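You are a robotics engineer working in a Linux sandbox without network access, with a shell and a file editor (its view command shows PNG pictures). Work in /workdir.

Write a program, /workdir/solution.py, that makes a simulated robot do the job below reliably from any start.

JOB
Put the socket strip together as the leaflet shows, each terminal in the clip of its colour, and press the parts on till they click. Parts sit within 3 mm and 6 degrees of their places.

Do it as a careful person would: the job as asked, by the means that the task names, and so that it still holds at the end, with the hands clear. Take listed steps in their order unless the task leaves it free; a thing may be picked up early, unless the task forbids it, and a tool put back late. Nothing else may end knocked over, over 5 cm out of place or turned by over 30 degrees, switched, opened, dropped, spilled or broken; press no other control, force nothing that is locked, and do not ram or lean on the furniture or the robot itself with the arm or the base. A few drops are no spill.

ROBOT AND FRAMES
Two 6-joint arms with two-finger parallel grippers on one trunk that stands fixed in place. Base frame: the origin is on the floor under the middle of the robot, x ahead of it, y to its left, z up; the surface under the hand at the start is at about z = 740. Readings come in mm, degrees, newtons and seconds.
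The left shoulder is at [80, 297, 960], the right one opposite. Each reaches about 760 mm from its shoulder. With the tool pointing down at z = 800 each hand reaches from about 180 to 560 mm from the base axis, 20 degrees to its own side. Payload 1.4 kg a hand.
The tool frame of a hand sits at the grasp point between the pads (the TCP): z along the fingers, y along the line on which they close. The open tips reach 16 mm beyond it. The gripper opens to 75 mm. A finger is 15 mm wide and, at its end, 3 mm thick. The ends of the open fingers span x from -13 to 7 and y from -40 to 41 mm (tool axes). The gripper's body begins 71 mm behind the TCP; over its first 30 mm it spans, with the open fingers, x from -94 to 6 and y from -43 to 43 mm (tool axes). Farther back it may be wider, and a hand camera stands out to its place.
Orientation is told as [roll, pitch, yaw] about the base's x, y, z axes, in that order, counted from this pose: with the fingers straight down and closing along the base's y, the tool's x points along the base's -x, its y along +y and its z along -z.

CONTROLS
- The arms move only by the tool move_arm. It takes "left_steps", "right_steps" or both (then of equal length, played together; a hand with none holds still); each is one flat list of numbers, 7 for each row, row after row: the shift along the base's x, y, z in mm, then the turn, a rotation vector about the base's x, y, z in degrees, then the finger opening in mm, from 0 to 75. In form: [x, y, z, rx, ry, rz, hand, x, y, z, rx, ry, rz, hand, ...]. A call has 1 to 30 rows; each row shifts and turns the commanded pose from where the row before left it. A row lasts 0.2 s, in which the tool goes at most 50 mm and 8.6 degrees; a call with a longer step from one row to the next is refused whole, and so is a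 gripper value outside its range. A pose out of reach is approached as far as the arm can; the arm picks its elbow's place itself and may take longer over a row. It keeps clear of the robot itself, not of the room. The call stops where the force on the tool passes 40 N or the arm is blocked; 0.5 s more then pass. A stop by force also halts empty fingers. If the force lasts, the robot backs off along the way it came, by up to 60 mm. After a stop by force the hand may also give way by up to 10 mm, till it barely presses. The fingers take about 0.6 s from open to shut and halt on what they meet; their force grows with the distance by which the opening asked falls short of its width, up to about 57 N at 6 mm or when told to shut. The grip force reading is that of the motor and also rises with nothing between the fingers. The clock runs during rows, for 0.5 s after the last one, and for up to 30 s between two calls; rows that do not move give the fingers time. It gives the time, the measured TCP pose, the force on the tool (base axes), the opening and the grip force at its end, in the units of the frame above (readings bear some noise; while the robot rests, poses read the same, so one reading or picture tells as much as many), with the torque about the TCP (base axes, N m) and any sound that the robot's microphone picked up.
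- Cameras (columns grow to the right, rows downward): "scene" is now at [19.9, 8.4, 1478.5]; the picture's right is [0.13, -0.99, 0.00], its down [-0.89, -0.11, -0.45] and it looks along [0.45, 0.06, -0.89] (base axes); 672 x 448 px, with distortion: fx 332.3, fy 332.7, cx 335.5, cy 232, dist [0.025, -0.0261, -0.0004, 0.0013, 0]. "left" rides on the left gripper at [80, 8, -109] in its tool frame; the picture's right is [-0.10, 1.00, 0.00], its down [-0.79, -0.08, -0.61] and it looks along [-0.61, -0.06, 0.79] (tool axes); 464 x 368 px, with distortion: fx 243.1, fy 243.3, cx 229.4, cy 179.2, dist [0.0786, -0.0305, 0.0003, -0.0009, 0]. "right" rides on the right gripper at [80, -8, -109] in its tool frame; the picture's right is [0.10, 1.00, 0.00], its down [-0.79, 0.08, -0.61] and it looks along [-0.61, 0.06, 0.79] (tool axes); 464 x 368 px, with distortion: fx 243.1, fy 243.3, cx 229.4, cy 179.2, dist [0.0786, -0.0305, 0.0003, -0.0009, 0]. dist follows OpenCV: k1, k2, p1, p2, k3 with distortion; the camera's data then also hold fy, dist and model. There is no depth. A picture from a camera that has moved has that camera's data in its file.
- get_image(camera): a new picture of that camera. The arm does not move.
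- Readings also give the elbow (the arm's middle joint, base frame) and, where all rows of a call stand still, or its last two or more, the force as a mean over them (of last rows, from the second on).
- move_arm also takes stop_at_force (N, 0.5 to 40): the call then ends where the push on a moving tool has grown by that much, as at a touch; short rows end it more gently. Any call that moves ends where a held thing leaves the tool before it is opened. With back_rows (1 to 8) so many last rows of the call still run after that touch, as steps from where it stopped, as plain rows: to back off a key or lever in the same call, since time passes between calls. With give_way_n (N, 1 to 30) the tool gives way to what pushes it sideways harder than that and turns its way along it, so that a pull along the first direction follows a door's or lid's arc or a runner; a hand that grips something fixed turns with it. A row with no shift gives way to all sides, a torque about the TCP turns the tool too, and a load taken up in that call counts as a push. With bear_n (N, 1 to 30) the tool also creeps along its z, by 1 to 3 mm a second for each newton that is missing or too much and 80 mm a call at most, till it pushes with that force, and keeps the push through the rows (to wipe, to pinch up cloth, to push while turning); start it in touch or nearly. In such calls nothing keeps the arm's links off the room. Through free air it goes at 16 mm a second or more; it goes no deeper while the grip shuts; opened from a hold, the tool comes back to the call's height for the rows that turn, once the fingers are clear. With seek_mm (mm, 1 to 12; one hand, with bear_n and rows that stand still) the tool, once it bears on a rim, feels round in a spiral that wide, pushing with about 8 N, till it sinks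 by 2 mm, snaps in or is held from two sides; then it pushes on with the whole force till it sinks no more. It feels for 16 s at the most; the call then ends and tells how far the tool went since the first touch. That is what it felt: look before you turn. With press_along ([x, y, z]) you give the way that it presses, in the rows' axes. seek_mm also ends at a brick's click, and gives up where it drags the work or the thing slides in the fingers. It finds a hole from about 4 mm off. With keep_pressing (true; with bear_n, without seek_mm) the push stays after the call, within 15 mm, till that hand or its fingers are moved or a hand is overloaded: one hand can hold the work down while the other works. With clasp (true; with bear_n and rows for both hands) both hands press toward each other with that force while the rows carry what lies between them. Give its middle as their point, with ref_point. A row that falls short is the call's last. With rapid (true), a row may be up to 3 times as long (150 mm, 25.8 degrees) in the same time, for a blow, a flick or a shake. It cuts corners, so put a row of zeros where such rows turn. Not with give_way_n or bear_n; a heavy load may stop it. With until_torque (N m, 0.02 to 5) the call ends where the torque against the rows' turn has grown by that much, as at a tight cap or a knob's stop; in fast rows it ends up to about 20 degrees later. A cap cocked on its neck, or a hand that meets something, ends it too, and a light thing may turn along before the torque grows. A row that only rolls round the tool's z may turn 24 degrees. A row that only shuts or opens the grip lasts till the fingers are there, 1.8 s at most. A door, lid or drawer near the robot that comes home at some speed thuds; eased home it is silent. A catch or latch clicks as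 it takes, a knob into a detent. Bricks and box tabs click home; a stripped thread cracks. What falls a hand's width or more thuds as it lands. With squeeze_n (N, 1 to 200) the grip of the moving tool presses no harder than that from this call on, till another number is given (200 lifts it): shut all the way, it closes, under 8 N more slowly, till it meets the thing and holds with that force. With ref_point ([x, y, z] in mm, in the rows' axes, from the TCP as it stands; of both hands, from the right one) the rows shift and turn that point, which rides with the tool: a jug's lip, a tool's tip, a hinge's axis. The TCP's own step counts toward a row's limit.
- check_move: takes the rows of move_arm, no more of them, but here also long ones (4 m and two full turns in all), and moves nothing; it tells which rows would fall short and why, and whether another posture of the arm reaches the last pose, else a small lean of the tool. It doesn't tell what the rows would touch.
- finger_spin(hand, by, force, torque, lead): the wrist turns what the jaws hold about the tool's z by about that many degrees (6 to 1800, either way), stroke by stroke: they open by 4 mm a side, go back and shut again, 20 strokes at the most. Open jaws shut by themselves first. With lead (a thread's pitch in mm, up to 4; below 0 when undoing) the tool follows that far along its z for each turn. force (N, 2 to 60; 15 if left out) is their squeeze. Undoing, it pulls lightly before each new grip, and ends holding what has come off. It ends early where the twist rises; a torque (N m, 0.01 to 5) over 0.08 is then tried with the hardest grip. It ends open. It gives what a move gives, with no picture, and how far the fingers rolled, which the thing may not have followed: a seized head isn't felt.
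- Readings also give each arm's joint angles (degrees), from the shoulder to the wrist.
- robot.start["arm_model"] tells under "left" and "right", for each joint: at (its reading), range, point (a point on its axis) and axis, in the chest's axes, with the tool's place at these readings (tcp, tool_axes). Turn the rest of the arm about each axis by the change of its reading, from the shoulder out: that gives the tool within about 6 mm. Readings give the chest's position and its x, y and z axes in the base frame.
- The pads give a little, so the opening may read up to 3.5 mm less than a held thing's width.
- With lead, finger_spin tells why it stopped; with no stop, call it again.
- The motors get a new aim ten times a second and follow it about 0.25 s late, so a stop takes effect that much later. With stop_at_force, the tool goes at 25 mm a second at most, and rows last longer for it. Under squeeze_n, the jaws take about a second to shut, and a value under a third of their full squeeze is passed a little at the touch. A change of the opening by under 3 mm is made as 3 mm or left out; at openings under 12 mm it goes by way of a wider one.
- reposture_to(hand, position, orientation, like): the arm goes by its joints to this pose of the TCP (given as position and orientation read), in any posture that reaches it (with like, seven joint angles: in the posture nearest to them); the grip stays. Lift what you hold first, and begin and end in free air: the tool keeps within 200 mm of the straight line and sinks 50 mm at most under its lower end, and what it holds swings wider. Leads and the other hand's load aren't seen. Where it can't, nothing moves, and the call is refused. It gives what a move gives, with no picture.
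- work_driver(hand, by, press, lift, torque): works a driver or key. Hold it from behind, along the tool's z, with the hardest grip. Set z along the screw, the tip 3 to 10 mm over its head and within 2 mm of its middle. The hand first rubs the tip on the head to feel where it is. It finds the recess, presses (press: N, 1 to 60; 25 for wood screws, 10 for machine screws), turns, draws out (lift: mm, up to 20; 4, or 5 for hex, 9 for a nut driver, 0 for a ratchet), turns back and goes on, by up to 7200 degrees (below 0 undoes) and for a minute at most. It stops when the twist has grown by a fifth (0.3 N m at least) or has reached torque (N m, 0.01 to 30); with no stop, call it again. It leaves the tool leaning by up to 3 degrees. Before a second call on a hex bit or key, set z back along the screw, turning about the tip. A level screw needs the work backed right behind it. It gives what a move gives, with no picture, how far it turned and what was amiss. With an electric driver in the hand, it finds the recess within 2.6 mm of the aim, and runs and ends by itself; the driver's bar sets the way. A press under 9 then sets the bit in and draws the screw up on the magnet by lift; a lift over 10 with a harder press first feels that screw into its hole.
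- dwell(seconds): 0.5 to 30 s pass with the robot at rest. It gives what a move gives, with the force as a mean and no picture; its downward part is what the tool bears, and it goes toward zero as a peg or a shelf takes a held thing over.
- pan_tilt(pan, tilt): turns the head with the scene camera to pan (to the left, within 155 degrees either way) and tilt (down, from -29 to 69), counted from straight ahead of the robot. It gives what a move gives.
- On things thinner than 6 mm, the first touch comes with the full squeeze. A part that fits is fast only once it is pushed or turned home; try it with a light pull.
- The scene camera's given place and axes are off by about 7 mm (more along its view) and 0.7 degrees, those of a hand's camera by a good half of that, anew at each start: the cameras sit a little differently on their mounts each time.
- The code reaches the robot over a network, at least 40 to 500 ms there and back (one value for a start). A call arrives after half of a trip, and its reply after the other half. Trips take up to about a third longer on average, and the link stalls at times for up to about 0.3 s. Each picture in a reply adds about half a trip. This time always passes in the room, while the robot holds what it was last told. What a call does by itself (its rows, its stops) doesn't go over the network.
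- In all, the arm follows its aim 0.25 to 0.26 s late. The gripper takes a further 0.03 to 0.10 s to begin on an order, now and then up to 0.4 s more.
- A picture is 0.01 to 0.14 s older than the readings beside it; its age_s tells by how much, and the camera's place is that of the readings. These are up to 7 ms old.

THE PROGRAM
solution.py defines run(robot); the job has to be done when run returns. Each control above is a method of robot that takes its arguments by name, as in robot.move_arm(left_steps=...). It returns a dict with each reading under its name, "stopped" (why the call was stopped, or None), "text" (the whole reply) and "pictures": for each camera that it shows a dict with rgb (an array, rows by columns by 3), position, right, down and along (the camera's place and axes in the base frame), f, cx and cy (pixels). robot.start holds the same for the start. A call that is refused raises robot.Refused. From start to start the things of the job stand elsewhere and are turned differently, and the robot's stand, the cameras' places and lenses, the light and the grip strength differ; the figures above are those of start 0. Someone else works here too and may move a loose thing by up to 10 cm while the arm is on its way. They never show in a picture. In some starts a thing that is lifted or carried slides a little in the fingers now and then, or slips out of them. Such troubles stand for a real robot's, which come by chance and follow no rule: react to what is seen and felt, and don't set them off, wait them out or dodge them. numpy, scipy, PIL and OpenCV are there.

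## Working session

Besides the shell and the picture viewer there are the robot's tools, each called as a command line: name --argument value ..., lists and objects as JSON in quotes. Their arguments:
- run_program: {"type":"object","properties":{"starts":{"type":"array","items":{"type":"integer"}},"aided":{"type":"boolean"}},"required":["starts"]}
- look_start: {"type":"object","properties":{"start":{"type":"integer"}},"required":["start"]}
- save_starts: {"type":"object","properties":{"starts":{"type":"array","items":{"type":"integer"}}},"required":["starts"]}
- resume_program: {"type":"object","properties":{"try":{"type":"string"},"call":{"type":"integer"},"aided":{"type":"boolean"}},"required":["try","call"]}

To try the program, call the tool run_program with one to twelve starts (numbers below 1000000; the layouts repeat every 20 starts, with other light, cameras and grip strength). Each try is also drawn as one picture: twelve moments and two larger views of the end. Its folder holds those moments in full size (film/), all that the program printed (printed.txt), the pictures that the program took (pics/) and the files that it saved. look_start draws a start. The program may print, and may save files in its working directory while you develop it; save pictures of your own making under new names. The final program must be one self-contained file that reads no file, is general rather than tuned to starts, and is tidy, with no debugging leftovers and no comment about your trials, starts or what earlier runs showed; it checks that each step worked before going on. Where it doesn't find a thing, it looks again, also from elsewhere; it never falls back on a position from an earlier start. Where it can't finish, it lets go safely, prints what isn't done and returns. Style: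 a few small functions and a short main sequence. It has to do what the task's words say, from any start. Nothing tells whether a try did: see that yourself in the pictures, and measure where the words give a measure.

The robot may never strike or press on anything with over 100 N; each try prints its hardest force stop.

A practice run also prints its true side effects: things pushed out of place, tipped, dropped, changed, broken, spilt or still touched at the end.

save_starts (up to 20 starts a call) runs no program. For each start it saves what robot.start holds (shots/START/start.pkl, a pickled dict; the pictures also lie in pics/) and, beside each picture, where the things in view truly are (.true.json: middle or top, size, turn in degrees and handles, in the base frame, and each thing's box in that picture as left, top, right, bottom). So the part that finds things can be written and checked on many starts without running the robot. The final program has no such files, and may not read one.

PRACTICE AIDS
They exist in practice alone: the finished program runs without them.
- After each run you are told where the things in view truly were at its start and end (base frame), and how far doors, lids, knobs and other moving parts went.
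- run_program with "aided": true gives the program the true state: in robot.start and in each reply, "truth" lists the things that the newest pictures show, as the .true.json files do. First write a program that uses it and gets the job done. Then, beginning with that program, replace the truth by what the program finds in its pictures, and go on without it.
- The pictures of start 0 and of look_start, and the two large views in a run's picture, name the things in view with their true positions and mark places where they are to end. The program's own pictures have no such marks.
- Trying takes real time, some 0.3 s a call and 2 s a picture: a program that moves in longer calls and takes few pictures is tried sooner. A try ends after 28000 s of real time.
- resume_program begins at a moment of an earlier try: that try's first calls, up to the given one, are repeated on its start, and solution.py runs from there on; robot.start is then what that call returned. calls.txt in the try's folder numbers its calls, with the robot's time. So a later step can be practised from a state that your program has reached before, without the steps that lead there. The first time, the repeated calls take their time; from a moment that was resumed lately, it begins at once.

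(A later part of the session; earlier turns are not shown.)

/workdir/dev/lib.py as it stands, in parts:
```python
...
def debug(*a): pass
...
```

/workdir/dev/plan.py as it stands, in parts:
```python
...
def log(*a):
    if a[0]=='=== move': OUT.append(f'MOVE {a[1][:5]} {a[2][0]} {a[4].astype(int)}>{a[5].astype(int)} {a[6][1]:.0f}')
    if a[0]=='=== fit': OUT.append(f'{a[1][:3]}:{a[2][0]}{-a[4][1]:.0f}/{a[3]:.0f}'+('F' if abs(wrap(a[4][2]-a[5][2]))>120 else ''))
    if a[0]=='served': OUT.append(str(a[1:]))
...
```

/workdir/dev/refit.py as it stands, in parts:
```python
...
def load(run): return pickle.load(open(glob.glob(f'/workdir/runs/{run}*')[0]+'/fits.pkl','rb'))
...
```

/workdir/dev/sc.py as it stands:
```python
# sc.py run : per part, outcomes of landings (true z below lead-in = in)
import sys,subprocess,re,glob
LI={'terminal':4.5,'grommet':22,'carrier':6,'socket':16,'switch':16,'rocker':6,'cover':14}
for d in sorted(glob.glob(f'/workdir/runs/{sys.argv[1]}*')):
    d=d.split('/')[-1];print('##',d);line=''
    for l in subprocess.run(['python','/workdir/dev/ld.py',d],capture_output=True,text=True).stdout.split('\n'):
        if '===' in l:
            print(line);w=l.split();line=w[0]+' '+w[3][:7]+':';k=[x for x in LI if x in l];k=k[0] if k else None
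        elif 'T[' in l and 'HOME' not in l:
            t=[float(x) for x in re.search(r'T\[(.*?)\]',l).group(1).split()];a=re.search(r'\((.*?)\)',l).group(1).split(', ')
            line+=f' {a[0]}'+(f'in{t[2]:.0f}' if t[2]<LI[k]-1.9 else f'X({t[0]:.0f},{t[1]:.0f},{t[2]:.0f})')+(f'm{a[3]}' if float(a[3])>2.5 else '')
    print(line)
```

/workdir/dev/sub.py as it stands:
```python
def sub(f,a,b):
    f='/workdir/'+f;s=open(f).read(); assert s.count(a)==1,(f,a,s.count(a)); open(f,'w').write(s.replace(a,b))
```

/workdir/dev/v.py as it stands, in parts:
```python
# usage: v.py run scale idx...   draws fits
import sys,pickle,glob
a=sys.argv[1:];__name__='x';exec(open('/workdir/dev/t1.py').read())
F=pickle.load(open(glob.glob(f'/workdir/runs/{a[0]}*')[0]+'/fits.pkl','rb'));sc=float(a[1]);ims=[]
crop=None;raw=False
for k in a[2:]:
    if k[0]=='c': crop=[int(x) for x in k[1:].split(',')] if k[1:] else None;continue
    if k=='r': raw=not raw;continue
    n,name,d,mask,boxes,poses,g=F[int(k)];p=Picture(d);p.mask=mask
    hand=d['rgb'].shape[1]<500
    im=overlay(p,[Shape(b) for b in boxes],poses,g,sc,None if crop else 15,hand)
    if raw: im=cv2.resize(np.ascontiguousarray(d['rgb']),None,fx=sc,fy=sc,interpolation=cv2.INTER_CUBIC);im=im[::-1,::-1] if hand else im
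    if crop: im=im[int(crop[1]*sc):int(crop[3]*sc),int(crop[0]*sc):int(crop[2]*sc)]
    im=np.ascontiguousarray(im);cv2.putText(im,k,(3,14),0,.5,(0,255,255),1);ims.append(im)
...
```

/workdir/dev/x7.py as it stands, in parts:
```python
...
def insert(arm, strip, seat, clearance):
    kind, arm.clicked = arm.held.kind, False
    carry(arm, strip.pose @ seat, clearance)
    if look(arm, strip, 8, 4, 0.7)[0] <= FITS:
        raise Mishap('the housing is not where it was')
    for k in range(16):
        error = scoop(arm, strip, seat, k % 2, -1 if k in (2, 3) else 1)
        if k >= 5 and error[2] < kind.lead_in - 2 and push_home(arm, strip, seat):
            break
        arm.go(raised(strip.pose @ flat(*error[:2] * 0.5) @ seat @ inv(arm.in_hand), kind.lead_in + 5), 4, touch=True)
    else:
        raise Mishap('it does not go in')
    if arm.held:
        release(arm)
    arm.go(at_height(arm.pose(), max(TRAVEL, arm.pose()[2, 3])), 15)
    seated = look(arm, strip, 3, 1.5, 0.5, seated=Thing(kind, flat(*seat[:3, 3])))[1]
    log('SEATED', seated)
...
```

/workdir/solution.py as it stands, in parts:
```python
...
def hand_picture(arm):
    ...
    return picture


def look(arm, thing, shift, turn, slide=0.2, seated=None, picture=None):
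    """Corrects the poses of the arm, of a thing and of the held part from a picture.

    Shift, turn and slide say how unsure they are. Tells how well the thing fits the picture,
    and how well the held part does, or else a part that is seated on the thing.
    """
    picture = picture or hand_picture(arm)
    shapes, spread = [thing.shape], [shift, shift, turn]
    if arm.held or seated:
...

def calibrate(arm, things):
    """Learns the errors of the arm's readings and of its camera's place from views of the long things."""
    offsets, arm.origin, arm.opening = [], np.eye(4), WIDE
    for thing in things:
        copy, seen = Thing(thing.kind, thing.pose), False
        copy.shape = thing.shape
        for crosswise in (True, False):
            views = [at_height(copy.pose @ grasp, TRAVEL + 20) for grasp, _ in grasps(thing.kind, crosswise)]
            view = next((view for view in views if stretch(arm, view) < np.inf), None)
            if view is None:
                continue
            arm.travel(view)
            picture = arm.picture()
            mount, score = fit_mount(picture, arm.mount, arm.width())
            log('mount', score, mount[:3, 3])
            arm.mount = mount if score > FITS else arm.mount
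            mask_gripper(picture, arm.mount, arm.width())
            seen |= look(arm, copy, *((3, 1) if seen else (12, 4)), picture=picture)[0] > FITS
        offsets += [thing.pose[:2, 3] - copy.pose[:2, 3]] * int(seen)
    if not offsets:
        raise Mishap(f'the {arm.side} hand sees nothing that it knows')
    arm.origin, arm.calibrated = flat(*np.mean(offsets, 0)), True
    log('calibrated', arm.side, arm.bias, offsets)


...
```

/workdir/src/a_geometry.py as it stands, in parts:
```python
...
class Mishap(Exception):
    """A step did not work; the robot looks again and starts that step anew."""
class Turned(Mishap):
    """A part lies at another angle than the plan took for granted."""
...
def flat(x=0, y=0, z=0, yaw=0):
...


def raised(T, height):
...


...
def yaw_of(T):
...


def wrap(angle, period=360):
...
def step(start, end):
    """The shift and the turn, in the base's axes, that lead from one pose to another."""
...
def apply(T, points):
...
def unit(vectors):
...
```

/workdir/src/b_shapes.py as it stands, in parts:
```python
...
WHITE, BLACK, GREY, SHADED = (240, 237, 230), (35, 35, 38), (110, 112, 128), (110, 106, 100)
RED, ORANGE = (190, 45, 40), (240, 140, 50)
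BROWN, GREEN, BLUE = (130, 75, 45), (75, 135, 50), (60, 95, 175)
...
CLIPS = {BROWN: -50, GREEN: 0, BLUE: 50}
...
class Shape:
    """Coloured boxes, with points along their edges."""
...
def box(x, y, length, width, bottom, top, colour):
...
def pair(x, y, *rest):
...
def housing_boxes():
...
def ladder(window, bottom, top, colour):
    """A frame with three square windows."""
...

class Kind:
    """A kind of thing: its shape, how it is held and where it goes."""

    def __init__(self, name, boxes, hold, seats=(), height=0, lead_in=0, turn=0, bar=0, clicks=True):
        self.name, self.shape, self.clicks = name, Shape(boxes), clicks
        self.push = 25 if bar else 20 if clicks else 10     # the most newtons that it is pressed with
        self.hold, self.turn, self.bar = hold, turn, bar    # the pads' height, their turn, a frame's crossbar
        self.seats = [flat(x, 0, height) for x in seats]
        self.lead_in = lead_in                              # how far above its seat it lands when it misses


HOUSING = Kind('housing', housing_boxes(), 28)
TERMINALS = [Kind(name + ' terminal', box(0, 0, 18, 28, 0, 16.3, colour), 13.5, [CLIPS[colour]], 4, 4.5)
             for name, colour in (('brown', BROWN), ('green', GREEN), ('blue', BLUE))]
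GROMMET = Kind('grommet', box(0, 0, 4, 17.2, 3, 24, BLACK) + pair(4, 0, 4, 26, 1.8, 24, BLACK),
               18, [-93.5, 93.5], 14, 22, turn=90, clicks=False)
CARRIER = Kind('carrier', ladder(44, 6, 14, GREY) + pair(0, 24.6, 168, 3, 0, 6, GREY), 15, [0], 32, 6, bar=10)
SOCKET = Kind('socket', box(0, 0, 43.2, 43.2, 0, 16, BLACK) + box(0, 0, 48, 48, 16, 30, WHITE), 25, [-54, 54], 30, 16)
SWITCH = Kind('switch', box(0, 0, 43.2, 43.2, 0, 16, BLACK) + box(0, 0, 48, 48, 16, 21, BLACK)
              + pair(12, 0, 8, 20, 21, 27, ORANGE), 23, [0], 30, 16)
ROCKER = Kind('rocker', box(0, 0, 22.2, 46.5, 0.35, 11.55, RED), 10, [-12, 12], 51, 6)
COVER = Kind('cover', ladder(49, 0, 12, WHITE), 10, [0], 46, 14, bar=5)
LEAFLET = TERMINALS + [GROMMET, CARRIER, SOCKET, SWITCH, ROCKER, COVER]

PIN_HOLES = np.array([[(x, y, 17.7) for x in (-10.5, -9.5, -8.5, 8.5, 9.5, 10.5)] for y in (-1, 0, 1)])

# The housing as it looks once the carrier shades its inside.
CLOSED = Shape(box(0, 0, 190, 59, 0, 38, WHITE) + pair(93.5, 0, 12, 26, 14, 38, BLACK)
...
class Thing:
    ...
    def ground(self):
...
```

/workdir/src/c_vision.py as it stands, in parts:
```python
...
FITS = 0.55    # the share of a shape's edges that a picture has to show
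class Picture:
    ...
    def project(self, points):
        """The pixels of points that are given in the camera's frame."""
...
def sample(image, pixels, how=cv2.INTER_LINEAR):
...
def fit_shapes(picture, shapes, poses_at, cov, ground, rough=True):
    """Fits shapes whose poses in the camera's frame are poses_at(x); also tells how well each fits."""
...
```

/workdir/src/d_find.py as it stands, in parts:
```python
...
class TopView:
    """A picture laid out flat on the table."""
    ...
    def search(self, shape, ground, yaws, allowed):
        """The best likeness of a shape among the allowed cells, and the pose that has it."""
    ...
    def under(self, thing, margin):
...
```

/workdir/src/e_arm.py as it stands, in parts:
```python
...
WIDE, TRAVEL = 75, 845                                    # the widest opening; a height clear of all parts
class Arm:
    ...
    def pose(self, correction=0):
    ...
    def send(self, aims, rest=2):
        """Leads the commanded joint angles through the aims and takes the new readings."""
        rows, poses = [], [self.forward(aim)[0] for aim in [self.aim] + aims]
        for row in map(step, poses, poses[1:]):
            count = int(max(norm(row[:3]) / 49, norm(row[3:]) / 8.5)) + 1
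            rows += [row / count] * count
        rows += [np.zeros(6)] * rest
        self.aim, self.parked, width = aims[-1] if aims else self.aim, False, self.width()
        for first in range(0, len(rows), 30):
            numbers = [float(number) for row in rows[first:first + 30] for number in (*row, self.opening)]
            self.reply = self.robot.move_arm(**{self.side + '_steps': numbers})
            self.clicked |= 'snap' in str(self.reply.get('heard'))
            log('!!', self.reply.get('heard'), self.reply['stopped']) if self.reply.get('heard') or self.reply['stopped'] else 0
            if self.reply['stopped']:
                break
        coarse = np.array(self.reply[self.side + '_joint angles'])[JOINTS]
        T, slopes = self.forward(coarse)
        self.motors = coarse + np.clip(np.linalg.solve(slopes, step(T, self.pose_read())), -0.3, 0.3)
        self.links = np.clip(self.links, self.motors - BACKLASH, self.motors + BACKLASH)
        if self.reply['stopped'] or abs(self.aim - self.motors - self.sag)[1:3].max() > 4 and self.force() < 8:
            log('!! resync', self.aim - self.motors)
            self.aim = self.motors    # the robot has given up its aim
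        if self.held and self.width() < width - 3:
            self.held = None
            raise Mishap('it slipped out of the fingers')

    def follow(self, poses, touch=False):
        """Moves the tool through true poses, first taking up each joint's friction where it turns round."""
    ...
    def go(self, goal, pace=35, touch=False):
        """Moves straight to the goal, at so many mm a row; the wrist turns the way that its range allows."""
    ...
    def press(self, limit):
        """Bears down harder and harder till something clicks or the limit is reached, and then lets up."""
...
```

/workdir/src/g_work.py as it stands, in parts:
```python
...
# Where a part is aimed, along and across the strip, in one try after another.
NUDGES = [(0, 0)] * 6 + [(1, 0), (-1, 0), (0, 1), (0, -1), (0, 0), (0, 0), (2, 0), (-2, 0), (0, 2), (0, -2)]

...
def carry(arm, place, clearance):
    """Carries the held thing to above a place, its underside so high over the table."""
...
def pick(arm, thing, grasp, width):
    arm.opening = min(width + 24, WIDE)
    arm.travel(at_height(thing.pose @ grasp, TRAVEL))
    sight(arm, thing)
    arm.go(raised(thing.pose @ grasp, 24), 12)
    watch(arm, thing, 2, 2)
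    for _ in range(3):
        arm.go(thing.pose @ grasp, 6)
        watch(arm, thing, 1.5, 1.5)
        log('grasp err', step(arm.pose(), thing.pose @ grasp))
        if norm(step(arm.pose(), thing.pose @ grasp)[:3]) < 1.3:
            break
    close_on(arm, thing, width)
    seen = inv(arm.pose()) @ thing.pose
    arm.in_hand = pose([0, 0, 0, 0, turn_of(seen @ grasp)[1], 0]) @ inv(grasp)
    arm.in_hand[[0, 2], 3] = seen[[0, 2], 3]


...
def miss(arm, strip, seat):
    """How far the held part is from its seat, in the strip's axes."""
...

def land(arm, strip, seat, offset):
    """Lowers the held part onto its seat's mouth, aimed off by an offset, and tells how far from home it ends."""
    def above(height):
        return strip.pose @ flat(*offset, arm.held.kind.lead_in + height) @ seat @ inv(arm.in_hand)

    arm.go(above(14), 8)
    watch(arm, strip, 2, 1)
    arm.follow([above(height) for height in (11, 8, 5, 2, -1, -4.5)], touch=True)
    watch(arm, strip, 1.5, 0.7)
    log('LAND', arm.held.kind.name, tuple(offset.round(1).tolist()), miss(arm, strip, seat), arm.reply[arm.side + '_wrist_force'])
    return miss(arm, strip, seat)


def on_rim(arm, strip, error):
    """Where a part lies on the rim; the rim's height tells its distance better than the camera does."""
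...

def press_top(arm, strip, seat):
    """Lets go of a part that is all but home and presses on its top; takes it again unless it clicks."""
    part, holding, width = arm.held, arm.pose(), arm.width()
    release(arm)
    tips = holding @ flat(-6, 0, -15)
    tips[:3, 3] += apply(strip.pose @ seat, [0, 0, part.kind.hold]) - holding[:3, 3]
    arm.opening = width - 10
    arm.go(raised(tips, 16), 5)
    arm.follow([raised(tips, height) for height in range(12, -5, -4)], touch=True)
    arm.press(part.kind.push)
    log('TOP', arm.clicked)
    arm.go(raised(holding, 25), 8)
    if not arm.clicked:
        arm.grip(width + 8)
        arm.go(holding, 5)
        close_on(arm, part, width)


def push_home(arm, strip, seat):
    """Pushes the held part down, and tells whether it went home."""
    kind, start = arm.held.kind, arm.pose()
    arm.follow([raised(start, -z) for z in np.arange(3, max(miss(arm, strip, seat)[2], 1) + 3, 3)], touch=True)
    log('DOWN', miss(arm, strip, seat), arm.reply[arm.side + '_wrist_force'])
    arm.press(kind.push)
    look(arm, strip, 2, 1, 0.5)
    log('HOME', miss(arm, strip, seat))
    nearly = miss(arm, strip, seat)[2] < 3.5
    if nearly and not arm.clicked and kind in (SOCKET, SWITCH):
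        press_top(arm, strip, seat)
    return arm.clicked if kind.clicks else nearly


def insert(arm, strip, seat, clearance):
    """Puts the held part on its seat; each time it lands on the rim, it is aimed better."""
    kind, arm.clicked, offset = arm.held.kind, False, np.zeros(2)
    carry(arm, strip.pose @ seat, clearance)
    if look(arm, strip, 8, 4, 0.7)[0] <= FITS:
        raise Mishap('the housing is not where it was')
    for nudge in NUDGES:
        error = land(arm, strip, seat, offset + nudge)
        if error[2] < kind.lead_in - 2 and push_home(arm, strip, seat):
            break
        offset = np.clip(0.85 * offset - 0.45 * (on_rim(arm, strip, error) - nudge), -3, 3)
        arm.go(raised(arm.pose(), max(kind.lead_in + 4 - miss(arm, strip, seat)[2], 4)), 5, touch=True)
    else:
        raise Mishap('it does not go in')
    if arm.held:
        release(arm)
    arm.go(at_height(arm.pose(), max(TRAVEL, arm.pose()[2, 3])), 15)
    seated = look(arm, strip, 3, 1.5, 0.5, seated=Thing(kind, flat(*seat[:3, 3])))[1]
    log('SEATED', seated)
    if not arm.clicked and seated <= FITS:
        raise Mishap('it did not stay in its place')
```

```bash
cd /workdir && python dev/ld.py 023_start14 211 262 | cut -c1-130;python dev/ld.py 023_start14 1023 1128 | cut -c1-130; python dev/ld.py 023_start14 1166 1200 | cut -c1-130; grep "^\[101[3-9]\]\|^\[102[0-2]\]" runs/023_start14/log.txt | cut -c1-150; python - <<'E'
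import pickle,numpy as np
np.set_printoptions(linewidth=200,suppress=True,precision=1)
C=pickle.load(open('runs/023_start14/calls.pkl','rb'))
for n,name,kw,o in C:
    if (1013<=n<=1021) and name=='move_arm':
        r=np.array(kw['right_steps']).reshape(-1,7)
        print(n,'cmd',r[:,:6].sum(0),'pos',o['right_position'],o['right_orientation'],'F',o['right_wrist_force'],o['right_gripper_width'],o.get('heard'))
E
```

```text
[211] === fit grommet left 3.45 [ -0. -15.  -0.] [  0.   -15.    -4.83]
229 (0, 1, 1, 0.1) est [ -0.0   1.7  23.0  -0.5] F 3.5 T[ -0.5   4.1  22.0] yaw 0 tilt 1 | 85 0.83 0.89
234 (1, 1, 1, 1.8) est [  0.0  -0.1  22.7  -1.1] F 3.1 T[ -0.4   1.5  21.0] yaw 0 tilt 1 | 87 0.81 0.86
239 (0, -1, -1, 0.7) est [  3.6   3.1  24.7  -0.1] F 2.1 T[  3.4   4.8  24.0] yaw 1 tilt 1 | 89 0.83 0.89
244 (1, -1, -1, 2.0) est [  2.6   2.7  24.8   0.3] F 2.0 T[  2.5   3.7  24.0] yaw 1 tilt 1 | 91 0.87 0.89
249 (0, 1, 1, 0.9) est [  1.1   1.5  23.9  -0.5] F 2.5 T[  0.5   2.9  23.0] yaw 0 tilt 0 | 93 0.81 0.89
254 (1, 1, 1, 0.3) est [  0.7   0.6  23.6  -0.5] F 2.0 T[  0.5   1.9  22.0] yaw 0 tilt 2 | 95 0.83 0.86
259 (0, 1, 1, 0.8) est [  0.7   1.4  23.4  -0.3] F 2.4 T[  0.5   2.9  22.0] yaw 0 tilt 1 | 97 0.83 0.86
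[1023] === fit rocker right 3.87 [  0. -15.  90.] [  0.   -15.    87.97]
1041 (0, -1, 1, 9.1) est [  2.2  -1.9   6.4   0.8] F 1.0 T[  4.1  -2.4   7.0] yaw 0 tilt 1 | 385 0.93 0.86
1046 (1, -1, 1, 7.9) est [ -0.2  -0.4   3.7   1.1] F 0.4 T[  1.0   0.0   4.0] yaw 1 tilt 1 | 387 0.91 0.86
[1057] === fit rocker left 4.86 [  0. -20. -90.] [  0. -20. -96.]
1075 (0, 1, 1, 8.3) est [ -0.2  -4.4   8.1   1.0] F 3.1 T[  0.3  -4.0   7.0] yaw 1 tilt 1 | 395 0.86 0.84
1080 (1, 1, 1, 9.4) est [ -1.2  -4.1   8.2   1.1] F 2.8 T[ -1.5  -4.7   7.0] yaw 2 tilt 1 | 397 0.88 0.84
1085 (0, -1, -1, 1.9) est [  1.1   1.2   8.2  -0.0] F 1.0 T[  0.8   0.6   7.0] yaw 1 tilt 1 | 399 0.77 0.81
1090 (1, -1, -1, 2.2) est [ -1.1  -0.0   7.0   0.0] F 0.7 T[ -0.0  -0.5   6.0] yaw 1 tilt 1 | 401 0.82 0.88
1095 (0, 1, 1, 1.6) est [  0.1  -0.8   3.2   0.5] F 1.6 T[  1.0  -0.3   2.0] yaw 1 tilt 1 | 403 0.76 0.58
1100 (1, 1, 1, 6.5) est [  0.3  -0.6   7.2   1.9] F 2.4 T[ -0.0  -0.7   6.0] yaw 2 tilt 1 | 405 0.89 0.83
1105 (0, 1, 1, 4.8) est [  0.6  -0.8   7.3   1.8] F 3.0 T[  1.0  -0.9   6.0] yaw 2 tilt 1 | 407 0.89 0.86
1110 (1, 1, 1, 6.4) est [  0.6  -0.7   7.3   2.8] F 1.5 T[  0.8  -0.3   6.0] yaw 3 tilt 0 | 409 0.88 0.86
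1115 (0, 1, 1, 3.8) est [  0.4  -0.3   7.0   1.3] F 2.4 T[  0.8  -0.5   6.0] yaw 1 tilt 1 | 411 0.85 0.88
1120 (1, 1, 1, 5.1) est [  0.4   0.3   3.2   0.8] F 0.6 T[  0.6   0.2   2.0] yaw 1 tilt 0 | 413 0.76 0.53
1126 HOME                                est [ -0.3  -0.1   0.9   0.8]       T[ -0.4   0.0   0.0] yaw 1 tilt 1 | 414 0.83 0.57
[1166] === fit rocker right 5.23 [  0. -20.  90.] [  0. -20.  78.]
1182 (0, -1, 1, 5.0) est [  0.2   0.4   5.1  -0.1] F 0.8 T[  1.3   0.2   5.0] yaw -1 tilt 1 | 432 0.84 0.71
1187 (1, -1, 1, 6.2) est [ -0.1   5.0   6.0   0.2] F 0.3 T[  1.3   4.6   6.0] yaw 0 tilt 2 | 434 0.81 0.80
1192 (0, 1, -1, 1.2) est [ -4.6   3.4  11.6  -0.1] F 3.4 T[ -3.6   3.3  12.0] yaw -1 tilt 2 | 436 0.90 0.69
1197 (1, 1, -1, 1.9) est [ -3.8   3.5  12.1   0.6] F 3.2 T[ -2.6   3.6  12.0] yaw 0 tilt 2 | 438 0.84 0.70
[1013]    fit 375 housing [ 0.    0.07  0.1  -0.    0.04 -0.01  0.07 -0.5  -0.04  0.07 -0.02  0.06  0.01  0.    0.06] score [0.92 0.69] [153.  96.]
[1013] LAND switch (1, -1, 1, 0.5) [-0.9   0.18  6.69 -0.8  -0.7  -0.03] [5.8, 5.0, -1.3]
[1014] DOWN [-0.77 -0.29 -1.09 -0.89 -0.7  -0.02] [-0.9, -0.1, 4.1]
[1015] BEAR 10 [1.1, 0.5, 12.6] False
[1016] !! snap None
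[1016] BEAR 15 [1.1, 1.0, 19.5] True
[1018] !! pop None
[1019]    fit 376 housing [-0.   -0.12  0.03  0.05  0.04 -0.02 -0.69  0.48 -0.11  0.17  0.04  0.09 -0.   -0.29  0.02] score [0.85 0.73] [156.  86.]
[1019] HOME [-0.61 -0.06  0.58 -0.51 -0.08  0.05]
1014 cmd [ -8.7  -7.4 -35.1  -2.4   2.8  -0. ] pos [416.8, 25.6, 805.9] [3.4, -16.9, 86.9] F [-0.9, -0.1, 4.1] 46.9 None
1015 cmd [-21.9 -15.8 -31.3  -4.5   4.7   0. ] pos [415.4, 26.1, 803.7] [3.5, -16.7, 87.0] F [1.1, 0.5, 12.6] 46.9 None
1016 cmd [-10.5  -7.6 -17.2  -1.9   2.1   0.2] pos [414.5, 26.4, 802.1] [3.4, -16.7, 87.2] F [1.1, 1.0, 19.5] 46.9 snap
1017 cmd [0. 0. 0. 0. 0. 0.] pos [414.6, 26.4, 802.1] [3.4, -16.7, 87.2] F [0.7, 1.0, 19.5] 46.9 None
1018 cmd [32.4 29.5 61.4  7.  -8.   0.1] pos [415.7, 27.5, 806.8] [3.0, -17.1, 87.2] F [-1.3, 0.4, 0.4] 46.9 pop
1020 cmd [0. 0. 0. 0. 0. 0.] pos [415.5, 27.8, 806.5] [3.0, -17.1, 87.3] F [2.8, 1.8, 1.0] 52.7 None
1021 cmd [ 4.   3.5 45.2  1.3 -1.5 -0. ] pos [415.2, 26.5, 830.7] [3.2, -16.9, 87.2] F [0.7, 0.0, -2.4] 52.7 None
```

```bash
cd /workdir && cat > dev/hm.py <<'E'
import pickle,numpy as np,sys,glob
np.set_printoptions(linewidth=200,suppress=True,precision=1)
C=pickle.load(open(glob.glob(f'/workdir/runs/{sys.argv[1]}*')[0]+'/calls.pkl','rb'))
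for n,name,kw,o in C:
    if int(sys.argv[2])<=n<=int(sys.argv[3]) and name=='move_arm':
        s='left' if 'left_steps' in kw else 'right';r=np.array(kw[s+'_steps']).reshape(-1,7)
        T=o.get('truth') or []
        H=[(t['name'][-6:],t['centre'],t['yaw'],t['tilt']) for t in T if any(k in t['name'] for k in sys.argv[4:])]
        print(n,len(r),o[s+'_position'],o[s+'_orientation'],o[s+'_wrist_force'],str(H).replace('.0',''),o.get('heard') or '')
E
python dev/hm.py 023_start14 1036 1047 housing; python dev/hm.py 023_start14 1072 1082 housing; python dev/hm.py 023_start14 1000 1014 housing; python dev/v.py 023_start14 2 c130,130,350,330 r 384 385 386 387 394 395 
```

```text
1036 12 [411.2, 39.8, 840.0] [2.9, -17.1, 87.4] [-6.3, -6.5, 0.0] [('ousing', [417, 26, 759], -92, 0)] 
1038 5 [415.6, 32.0, 831.1] [-1.7, -22.8, 88.1] [6.0, 4.7, -1.1] [('ousing', [417, 26, 759], -92, 0)] 
1040 15 [420.8, 42.4, 821.6] [1.4, -19.3, 87.1] [-5.6, -5.4, 1.0] [('ousing', [425, 34, 759], -93, 0)] 
1042 4 [422.2, 43.8, 826.7] [2.3, -18.3, 85.9] [-5.4, -4.8, 0.2] [('ousing', [425, 34, 759], -93, 0)] 
1043 5 [420.4, 39.2, 831.4] [-1.5, -22.9, 87.0] [5.1, 3.9, 0.3] [('ousing', [425, 34, 759], -93, 0)] 
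1045 16 [429.4, 50.3, 819.4] [1.6, -18.7, 86.4] [-4.7, -3.7, 0.4] [('ousing', [431, 39, 759], -95, 0)] 
1047 5 [429.8, 50.0, 828.5] [1.7, -18.1, 85.1] [-6.2, -5.6, -0.8] [('ousing', [431, 39, 759], -95, 0)] 
1072 6 [426.9, 61.6, 828.2] [-0.3, -24.0, -92.4] [5.8, -2.6, -0.8] [('ousing', [431, 39, 759], -95, 0)] 
1074 16 [432.8, 54.5, 817.1] [-3.0, -19.9, -91.3] [-4.5, 3.9, 3.1] [('ousing', [438, 33, 759], -95, 0)] 
1076 4 [432.7, 55.0, 818.9] [-4.2, -18.9, -92.1] [-5.6, 3.2, 0.4] [('ousing', [438, 33, 759], -95, 0)] 
1077 5 [434.0, 59.2, 829.2] [0.2, -24.5, -93.1] [4.3, -3.8, -1.3] [('ousing', [438, 33, 759], -95, 0)] 
1079 16 [440.3, 48.0, 817.5] [-3.3, -19.7, -92.2] [-5.6, 4.4, 2.8] [('ousing', [445, 25, 759], -97, 0)] 
1081 4 [440.5, 48.1, 819.4] [-4.0, -19.1, -93.1] [-5.3, 3.7, 0.0] [('ousing', [445, 25, 759], -97, 0)] 
1082 5 [443.7, 42.2, 830.3] [-7.6, -14.1, -92.4] [-6.6, 4.2, -0.5] [('ousing', [445, 25, 759], -97, 0)] 
1000 4 [417.3, 23.9, 833.3] [-0.2, -20.1, 87.8] [5.5, 4.0, -1.1] [('ousing', [417, 25, 759], -92, 0)] 
1002 15 [416.2, 23.2, 819.3] [1.8, -18.4, 87.2] [-6.2, -2.4, -1.0] [('ousing', [417, 25, 759], -92, 0)] 
1004 4 [418.4, 23.1, 828.6] [2.0, -17.5, 87.0] [-6.3, -3.8, 0.3] [('ousing', [417, 25, 759], -92, 0)] 
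1005 4 [417.9, 23.5, 837.6] [5.3, -14.8, 86.2] [-5.6, -4.5, 0.2] [('ousing', [417, 25, 759], -92, 0)] 
1007 16 [415.4, 27.7, 812.7] [3.1, -17.3, 87.2] [5.7, 4.5, -0.9] [('ousing', [416, 25, 759], -92, 0)] 
1009 7 [412.3, 24.8, 824.7] [2.9, -17.0, 87.4] [5.4, 4.2, -0.5] [('ousing', [416, 25, 759], -92, 0)] 
1010 5 [414.8, 22.8, 838.2] [5.3, -14.4, 86.4] [-7.0, -4.2, -1.3] [('ousing', [416, 25, 759], -92, 0)] 
1012 16 [417.4, 25.4, 813.7] [3.3, -16.9, 86.9] [5.8, 5.0, -1.3] [('ousing', [417, 25, 759], -92, 0)] 
1014 6 [416.8, 25.6, 805.9] [3.4, -16.9, 86.9] [-0.9, -0.1, 4.1] [('ousing', [417, 26, 759], -92, 0)] 
```

View /workdir/pics/m0.png

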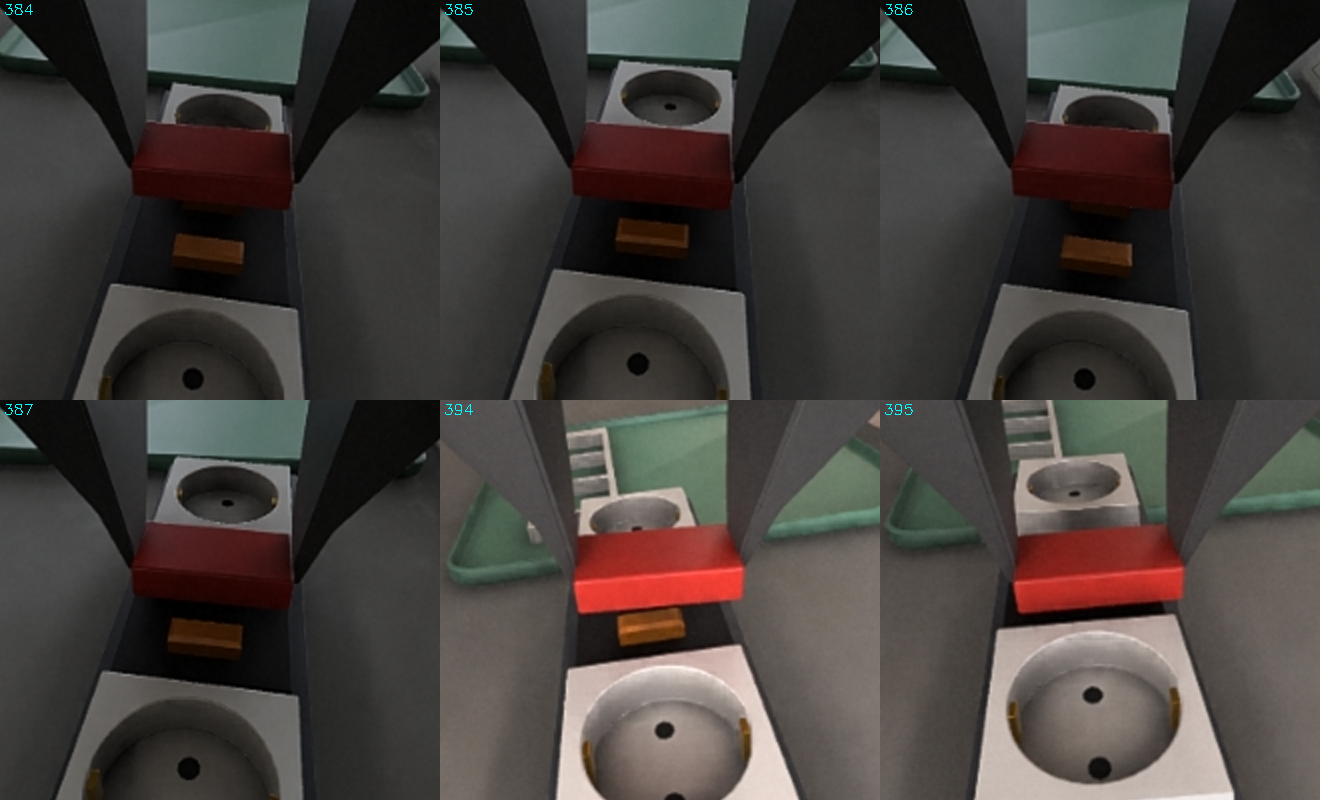

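```bash
cd /workdir && sed -n '/^\[189\]/,/^\[205\]/p' runs/023_start5/log.txt | grep -v "survey [cbrsh]\|survey green" | cut -c1-150; n=$(grep "^\[191\] *fit" runs/023_start5/log.txt | awk '{print $3}'); python dev/v.py 023_start5 2 c130,130,350,360 $n $((n+1)) $((n+2))
```

```text
[189]    fit 67 housing [ 0.01  0.    0.08  0.   -0.01  0.    1.09  1.32  0.07 -0.16  0.01 -0.08  0.01 -0.07 -0.04] score [0.95 0.85] [140.  17.]
[189] SEATED 0.85
[189] checkpoint 3
[189] === fit grommet left 3.00 [ -0. -15.  -0.] [  0.   -15.     3.65]
[191]    sight 0.87 [-15.15   7.24   0.     0.     0.    10.  ]
[191]    fit 68 grommet [-0.09 -0.24 -0.17  0.11 -0.02  0.09 -1.1   4.61 -7.76] score [0.81] [58.]
[193]    fit 69 grommet [ 0.37  0.02  0.28  0.08 -0.02  0.02 -0.87  0.65 -0.16] score [0.] [52.]
[193] MISHAP grommet the grommet is not where it was
[197] survey grommet 0.78 [454.5  286.16 744.  ] -90.00
[197] survey grommet 0.74 [413.32 278.77 744.  ] -165.00
[197] === fit grommet left 3.00 [ -0. -15. -75.] [ -0. -15.  -0.]
[199]    sight 0.79 [-7.03 16.45  0.    0.    0.   80.  ]
[199]    fit 70 grommet [-0.06 -0.23 -0.13  0.06 -0.01  0.09  0.35  1.7  -2.26] score [0.94] [50.]
[199] MISHAP grommet the grommet lies at another angle
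[199] === fit grommet left 3.00 [  0.   -15.     2.74] [ -0. -15.  -0.]
[201]    sight 0.70 [ -5.38  -6.39   0.    -0.    -0.   -90.  ]
[201]    fit 71 grommet [-0.08  0.01 -0.    0.01  0.02 -0.1   0.37  1.77  0.32] score [0.38] [47.]
[201] MISHAP grommet the grommet is not where it was
```

View /workdir/pics/m0.png

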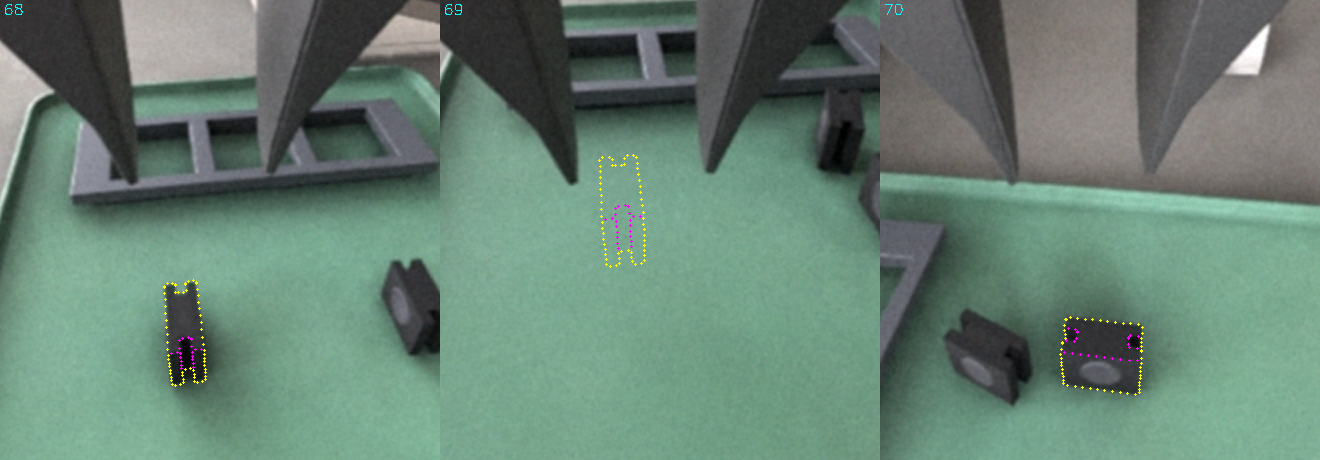

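```bash
cd /workdir && python - <<'E'
exec(open('dev/sub.py').read())
s=open('src/b_shapes.py').read()
a=s.index('class Kind:');b=s.index('PIN_HOLES')
s=s[:a]+'''class Kind:
    """A kind of thing: its shape, how it is held and where it goes."""

    def __init__(self, name, boxes, hold, seats=(), height=0, lead_in=0, tilt=(3, 3), push=20, turn=0, bar=0):
        self.name, self.shape = name, Shape(boxes)
        self.hold, self.turn, self.bar = hold, turn, bar    # the pads' height, their turn, a frame's crossbar
        self.seats = [flat(x, 0, height) for x in seats]
        self.lead_in = lead_in        # how far above its seat it lands when it misses
        self.tilt = np.array(tilt)    # its slant along and across the strip as it lands; below 0 if it goes over a peg
        self.push = push              # the most newtons that it is pressed with while it is held


HOUSING = Kind('housing', housing_boxes(), 28)
TERMINALS = [Kind(name + ' terminal', box(0, 0, 18, 28, 0, 16.3, colour), 13.5, [CLIPS[colour]], 4, 4.5, (5, 3))
             for name, colour in (('brown', BROWN), ('green', GREEN), ('blue', BLUE))]
GROMMET = Kind('grommet', box(0, 0, 4, 17.2, 3, 24, BLACK) + pair(4, 0, 4, 26, 1.8, 24, BLACK),
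               18, [-93.5, 93.5], 14, 22, (0, 9), push=10, turn=90)
CARRIER = Kind('carrier', ladder(44, 6, 14, GREY) + pair(0, 24.6, 168, 3, 0, 6, GREY),
               15, [0], 32, 6, (1, 3), push=25, bar=10)
SOCKET = Kind('socket', box(0, 0, 43.2, 43.2, 0, 16, BLACK) + box(0, 0, 48, 48, 16, 30, WHITE), 25, [-54, 54], 30, 16)
SWITCH = Kind('switch', box(0, 0, 43.2, 43.2, 0, 16, BLACK) + box(0, 0, 48, 48, 16, 21, BLACK)
              + pair(12, 0, 8, 20, 21, 27, ORANGE), 23, [0], 30, 16, push=10)
ROCKER = Kind('rocker', box(0, 0, 22.2, 46.5, 0.35, 11.55, RED), 10, [-12, 12], 51, 6, (-6, -4))
COVER = Kind('cover', ladder(49, 0, 12, WHITE), 10, [0], 46, 17, (-1.5, -3), push=25, bar=5)
LEAFLET = TERMINALS + [GROMMET, CARRIER, SOCKET, SWITCH, ROCKER, COVER]

'''+s[b:]
open('src/b_shapes.py','w').write(s)
sub('src/e_arm.py',"""            self.clicked |= 'snap' in str(self.reply.get('heard'))
""","""            sound = str(self.reply.get('heard'))
            self.clicked = sound.rfind('snap') > sound.rfind('pop') or self.clicked and 'pop' not in sound
""")
s=open('src/f_look.py').read()
a=s.index('def look(');b=s.index('def calibrate')
s=s[:a]+'''def compare(arm, picture, thing, place, shift, turn, slide=0.2, seated=None):
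    """Fits the arm's errors, a thing near a place and the held part to a picture.

    Shift, turn and slide say how unsure the last two are. The scores tell how well the thing fits,
    and how well the held part does, or else a part that is seated on the thing.
    """
    shapes, spread = [thing.shape], [shift, shift, turn]
    if arm.held or seated:
        shapes.append((arm.held or seated).shape)
        spread += [slide, 0.3, slide, 0.3, slide, 0.3]

    def poses_at(x):
        seen = inv(arm.pose(x[:6]) @ arm.mount) @ place @ flat(x[6], x[7], 0, x[8])
        if arm.held:
            return [seen, inv(arm.mount) @ pose(x[9:]) @ arm.in_hand]
        return [seen, seen @ seated.pose @ pose(x[9:])] if seated else [seen]

    cov = np.diag([0] * 6 + spread) ** 2.0
    cov[:6, :6] = arm.bias_cov + np.diag(0.08 + 0.01 * abs(arm.links - arm.seen_at)) ** 2
    x, cov, found, expected = fit_shapes(picture, shapes, poses_at, cov, thing.ground())
    debug(picture, shapes, poses_at(x), thing.ground(), thing.kind.name, x, found / (expected + 3), expected)
    return x, cov, found / (expected + 3)


def look(arm, thing, *doubts, picture=None, seated=None):
    """Corrects the poses of the arm, of a thing and of the held part from a picture, and gives the scores."""
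    x, cov, scores = compare(arm, picture or hand_picture(arm), thing, thing.pose, *doubts, seated=seated)
    if scores[0] > FITS:
        arm.bias, arm.bias_cov, arm.seen_at = arm.bias + x[:6], cov[:6, :6], arm.links
        thing.pose = thing.pose @ flat(x[6], x[7], 0, x[8])
    if arm.held and scores[1] > FITS:
        arm.in_hand = pose(x[9:]) @ arm.in_hand
    return scores


def watch(arm, thing, *doubts, picture=None):
    """Looks at a thing, and makes sure that it is still there."""
    if look(arm, thing, *doubts, picture=picture)[0] <= FITS:
        raise Mishap(f'the {thing.kind.name} is not where it was')


def sight(arm, thing):
    """Finds a part below the hand, where its place is known only roughly."""
    picture, yaw, camera = hand_picture(arm), yaw_of(thing.pose), arm.pose() @ arm.mount
    if thing.shape.size[0] < 100:
        view = TopView(picture, camera, thing.pose[:2, 3], np.full(2, thing.shape.size.max() / 2 + 70))
        turns = np.arange(-40, 50, 10) if thing.kind is SOCKET else np.arange(-90, 90, 10)
        guesses = [view.search(thing.shape, thing.ground(), yaw + some, view.under(thing, 25))[1]
                   for some in turns.reshape(-1, 3)]
        thing.pose = max((guess for guess in [thing.pose] + guesses if guess is not None),
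                         key=lambda guess: compare(arm, picture, thing, guess, 5, 5)[2][0])
    watch(arm, thing, 5, 5, picture=picture)
    if thing.kind is SOCKET:
        camera = arm.pose() @ arm.mount
        thing.pose = min((thing.pose, thing.pose @ flat(yaw=90)), key=lambda place: sample(
            picture.rgb, picture.project(apply(inv(camera) @ place, PIN_HOLES))).sum())
    if abs(wrap(yaw_of(thing.pose) - yaw)) > 45:
        raise Turned(f'the {thing.kind.name} lies at another angle')


'''+s[b:]
open('src/f_look.py','w').write(s)
s=open('src/g_work.py').read()
a=s.index('def land(');b=s.index('def press_top')
s=s[:a]+'''def land(arm, strip, seat, nudge, flip=1):
    """Brings the held part down aslant, so that one corner dips in, slides it to the walls and rights it."""
    kind = arm.held.kind
    outward = unit(seat[:2, 3] - apply(inv(strip.pose), arm.pivots[0])[:2])
    way = np.sign(outward) * (kind.tilt != 0) * flip
    if kind is ROCKER:
        way[0] = -np.sign(seat[0, 3])
    beyond = 5.5 if kind.tilt[1] > 0 else 3

    def tool_at(slide, height, slant):
        yielding = 0.8 * np.clip(height, -4, 0) * outward    # an arm that presses down slips outward
        tilt = (slant * way * kind.tilt)[::-1] * [-1, 1]
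        shift = pose([*(slide * way + yielding + nudge), kind.lead_in + height, *tilt, 0])
        return strip.pose @ flat(*seat[:3, 3]) @ shift @ flat(yaw=yaw_of(seat)) @ inv(arm.in_hand)

    arm.go(tool_at(-3, 14, 1), 8)
    watch(arm, strip, 2, 1)
    before = strip.pose
    stages = [(-3, 14, 1), (-3, 2, 1), (-3, -1.5, 1), (beyond, -3, 1), (beyond, -5, 0), (1, -7, 0)]
    arm.follow([tool_at(*stage) for start, end, rows in zip(stages, stages[1:], (4, 2, 5, 6, 3))
                for stage in np.linspace(start, end, rows + 1)[1:]], touch=True)
    watch(arm, strip, 3, 1.5)
    log('LAND', kind.name, (int(flip < 0), *way.astype(int).tolist(), round(float(norm(step(before, strip.pose)[:2])), 1)), miss(arm, strip, seat), arm.reply[arm.side + '_wrist_force'])


'''+s[b:]
open('src/g_work.py','w').write(s)
sub('src/g_work.py',"arm.press(part.kind.push)","arm.press(20)")
sub('src/g_work.py',"return arm.clicked if kind.clicks else nearly","return nearly if kind is GROMMET else arm.clicked")
sub('src/g_work.py',"""    kind, arm.clicked, offset = arm.held.kind, False, np.zeros(2)
    carry(arm, strip.pose @ seat, clearance)
    if look(arm, strip, 8, 4, 0.7)[0] <= FITS:
        raise Mishap('the housing is not where it was')
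    for nudge in NUDGES:
        error = land(arm, strip, seat, offset + nudge)
        if error[2] < kind.lead_in - 2 and push_home(arm, strip, seat):
            break
        offset = np.clip(0.85 * offset - 0.45 * (on_rim(arm, strip, error) - nudge), -3, 3)
        arm.go(raised(arm.pose(), max(kind.lead_in + 4 - miss(arm, strip, seat)[2], 4)), 5, touch=True)
""","""    kind, arm.clicked = arm.held.kind, False
    carry(arm, strip.pose @ seat, clearance)
    watch(arm, strip, 8, 4, 0.7)
    for count, nudge in enumerate(NUDGES):
        land(arm, strip, seat, nudge, -1 if TRIALS(kind) and count % 4 == 2 else 1)
        if count >= TRIALS(kind) and miss(arm, strip, seat)[2] < kind.lead_in - 1.5 and push_home(arm, strip, seat):
            break
        arm.go(raised(arm.pose(), max(kind.lead_in + 4 - miss(arm, strip, seat)[2], 4)), 5, touch=True)
""")
sub('src/g_work.py',"""[(0, 0)] * 6 + [(1, 0), (-1, 0), (0, 1), (0, -1), (0, 0), (0, 0), (2, 0), (-2, 0), (0, 2), (0, -2)]""","[(0, 0)] * 9 + [(0.7, 1), (-0.7, -1), (0, 0), (0.7, -1), (-0.7, 1)]")
sub('src/g_work.py',"""    arm.go(raised(thing.pose @ grasp, 24), 12)
""","""    arm.opening = min(width + 15, WIDE)
    arm.go(raised(thing.pose @ grasp, 24), 12)
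""")
sub('dev/sc.py',"'cover':14","'cover':14.5")
E
echo "def TRIALS(kind): return 7 if kind in (GROMMET, ROCKER, COVER) else 3" > dev/x7.py; cat dev/x5.py >> dev/x7.py; dev/build.sh x7.py; cat dev/plan.py | head -30
```

```text
# dry run of the planner on the true layouts
exec(open('/workdir/dev/lib.py').read())
NAMES={'brown terminal':'brown','green terminal':'green terminal','blue terminal':'blue','socket':'socket module','switch':'switch module'}
OUT=[]
def log(*a):
    if a[0]=='=== move': OUT.append(f'MOVE {a[1][:5]} {a[2][0]} {a[4].astype(int)}>{a[5].astype(int)} {a[6][1]:.0f}')
    if a[0]=='=== fit': OUT.append(f'{a[1][:3]}:{a[2][0]}{-a[4][1]:.0f}/{a[3]:.0f}'+('F' if abs(wrap(a[4][2]-a[5][2]))>120 else ''))
    if a[0]=='served': OUT.append(str(a[1:]))
def pick(arm,thing,grasp,width): arm.held=thing
def put(arm,place,c): arm.held.pose=place;arm.held=None
def insert(arm,*a): arm.held=None
Bench.use=lambda s,a:None
class Rb: pass
for s in map(int,sys.argv[1:]):
    rb=Rb();rb.start=start(s);b=Bench(rb);TH=things(s);OUT.clear();t0=time.time()
    g=lambda n:[flat(*t['centre'][:2],t['foot_top_z'][0],t['yaw']) for t in TH if n in t['name'] and ('tray' in n)==('tray' in t['name'])]
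    b.strip.pose=g('housing')[0]
    for k in LEAFLET:
        for part,T in zip([p for p in b.loose if p.kind is k],g(NAMES.get(k.name,k.name))): part.pose=T
    p=Picture(rb.start['pictures']['scene']);v=b.view=TopView(p,p.pose,(450,60),(300,700))
    tr=[(abs(apply(inv(T),v.points)[...,:2])<[130,150]).all(2) for T in g('terminal tray')+g('module tray')]
    tr=tr if len(tr)==2 else v.trays();b.trays=tr[0]|tr[1];b.gap=v.inside(cv2.findNonZero(b.trays.astype(np.uint8)))&~b.trays
    try:
        b.bring_housing()
        for k in LEAFLET:
            for seat in k.seats: b.fit(k,seat)
    except Mishap as m: OUT.append('FAIL '+k.name+' '+str(m))
    print(s,*OUT,f'{time.time()-t0:.0f}s',flush=True)
```

run_program --starts '[1,7]' --aided true

```text
start 1: the program ran to its end; ended at 1143 s after 440 calls; force stops 0; side effects: none; picture: runs/024_start1/film.png
truly, at the start (base frame, mm): socket housing middle [427.0, 192.0, 759.0], turned -81.0 degrees; cable grommet middle [402.0, 503.0, 756.0], turned -81.0 degrees; cable grommet middle [416.0, 414.0, 756.0], turned -81.0 degrees; brown terminal middle [351.0, 378.0, 752.0], turned -81.0 degrees; green terminal middle [329.0, 516.0, 752.0], turned -81.0 degrees; blue terminal middle [340.0, 447.0, 752.0], turned -81.0 degrees; carrier frame middle [513.0, 475.0, 751.0], turned -81.0 degrees; socket module middle [414.0, -25.0, 759.0], turned -84.0 degrees; socket module middle [432.0, -184.0, 759.0], turned -84.0 degrees; switch module middle [423.0, -105.0, 757.0], turned -84.0 degrees; switch rocker middle [339.0, -74.0, 750.0], turned -84.0 degrees; switch rocker middle [348.0, -153.0, 750.0], turned -84.0 degrees; cover frame middle [517.0, -94.0, 750.0], turned -84.0 degrees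; green module tray middle [443.0, -102.0, 746.0], turned -84.0 degrees; green terminal tray middle [439.0, 463.0, 746.0], turned -81.0 degrees
truly, at the end (base frame, mm): socket housing middle [514.0, 476.0, 763.0], turned -79.0 degrees; cable grommet middle [531.0, 385.0, 770.0], turned -79.0 degrees; brown terminal middle [505.0, 526.0, 757.0], turned -80.0 degrees; green terminal middle [514.0, 476.0, 757.0], turned 102.0 degrees; blue terminal middle [524.0, 427.0, 757.0], turned -80.0 degrees; carrier frame middle [515.0, 477.0, 784.0], turned -79.0 degrees; socket module middle [414.0, -25.0, 759.0], turned -84.0 degrees; socket module middle [432.0, -184.0, 759.0], turned -84.0 degrees; switch module middle [423.0, -105.0, 757.0], turned -84.0 degrees; switch rocker middle [339.0, -74.0, 750.0], turned -84.0 degrees; switch rocker middle [348.0, -153.0, 750.0], turned -84.0 degrees; cover frame middle [517.0, -94.0, 750.0], turned -84.0 degrees; green terminal tray middle [439.0, 463.0, 746.0], turned -81.0 degrees; spray rose middle [590.0, -455.0, 754.0], turned -90.0 degrees; swirl ring middle [590.0, -530.0, 754.0], turned -90.0 degrees; new cartridge middle [585.0, -610.0, 764.0], turned -90.0 degrees
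carrier: the housing is not where it was
carrier: the housing is not in sight
carrier: the housing is not in sight
carrier: the housing is not in sight
carrier: the housing is not in sight
carrier: the housing is not in sight
hands: the housing is not in sight
hands: the housing is not in sight
hands: the housing is not in sight
hands: the housing is not in sight
hands: the housing is not in sight
hands: the housing is not in sight
not done: carrier, socket, socket, switch, rocker, rocker, cover

start 7: the program ran to its end; ended at 2081 s after 888 calls; force stops 0; side effects: none; picture: runs/024_start7/film.png
truly, at the start (base frame, mm): socket housing middle [437.0, 85.0, 759.0], turned -95.0 degrees; cable grommet middle [371.0, 409.0, 756.0], turned -85.0 degrees; cable grommet middle [379.0, 320.0, 756.0], turned -85.0 degrees; brown terminal middle [311.0, 289.0, 752.0], turned -85.0 degrees; green terminal middle [299.0, 428.0, 752.0], turned -85.0 degrees; blue terminal middle [305.0, 358.0, 752.0], turned -85.0 degrees; carrier frame middle [513.0, 360.0, 751.0], turned -83.0 degrees; socket module middle [369.0, -134.0, 759.0], turned -83.0 degrees; socket module middle [390.0, -293.0, 759.0], turned -83.0 degrees; switch module middle [379.0, -213.0, 757.0], turned -83.0 degrees; switch rocker middle [295.0, -184.0, 750.0], turned -83.0 degrees; switch rocker middle [305.0, -263.0, 750.0], turned -83.0 degrees; cover frame middle [474.0, -201.0, 750.0], turned -83.0 degrees; green terminal tray middle [405.0, 367.0, 746.0], turned -85.0 degrees; green module tray middle [399.0, -211.0, 746.0], turned -83.0 degrees; socket leaflet middle [680.0, 60.0, 873.0], turned -90.0 degrees
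truly, at the end (base frame, mm): socket housing middle [324.0, 24.0, 759.0], turned -85.0 degrees; cable grommet middle [333.0, -70.0, 766.0], turned -85.0 degrees; brown terminal middle [320.0, 74.0, 753.0], turned -85.0 degrees; green terminal middle [324.0, 24.0, 753.0], turned -85.0 degrees; blue terminal middle [329.0, -26.0, 753.0], turned -87.0 degrees; carrier frame middle [324.0, 24.0, 779.0], turned -85.0 degrees; socket module middle [329.0, -30.0, 785.0], turned -85.0 degrees; socket module middle [320.0, 78.0, 785.0], turned -84.0 degrees; switch module middle [324.0, 24.0, 784.0], turned -85.0 degrees; switch rocker middle [323.0, 36.0, 797.0], turned -86.0 degrees; switch rocker middle [325.0, 12.0, 797.0], turned -86.0 degrees; cover frame middle [324.0, 24.0, 792.0], turned -85.0 degrees; green terminal tray middle [405.0, 367.0, 746.0], turned -85.0 degrees; green module tray middle [399.0, -211.0, 746.0], turned -83.0 degrees; spray rose middle [540.0, -555.0, 754.0], turned -90.0 degrees; swirl ring middle [540.0, -630.0, 754.0], turned -90.0 degrees
rocker: it does not go in
cover: the housing is not where it was
cover: the housing is not where it was
the socket strip is together
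```

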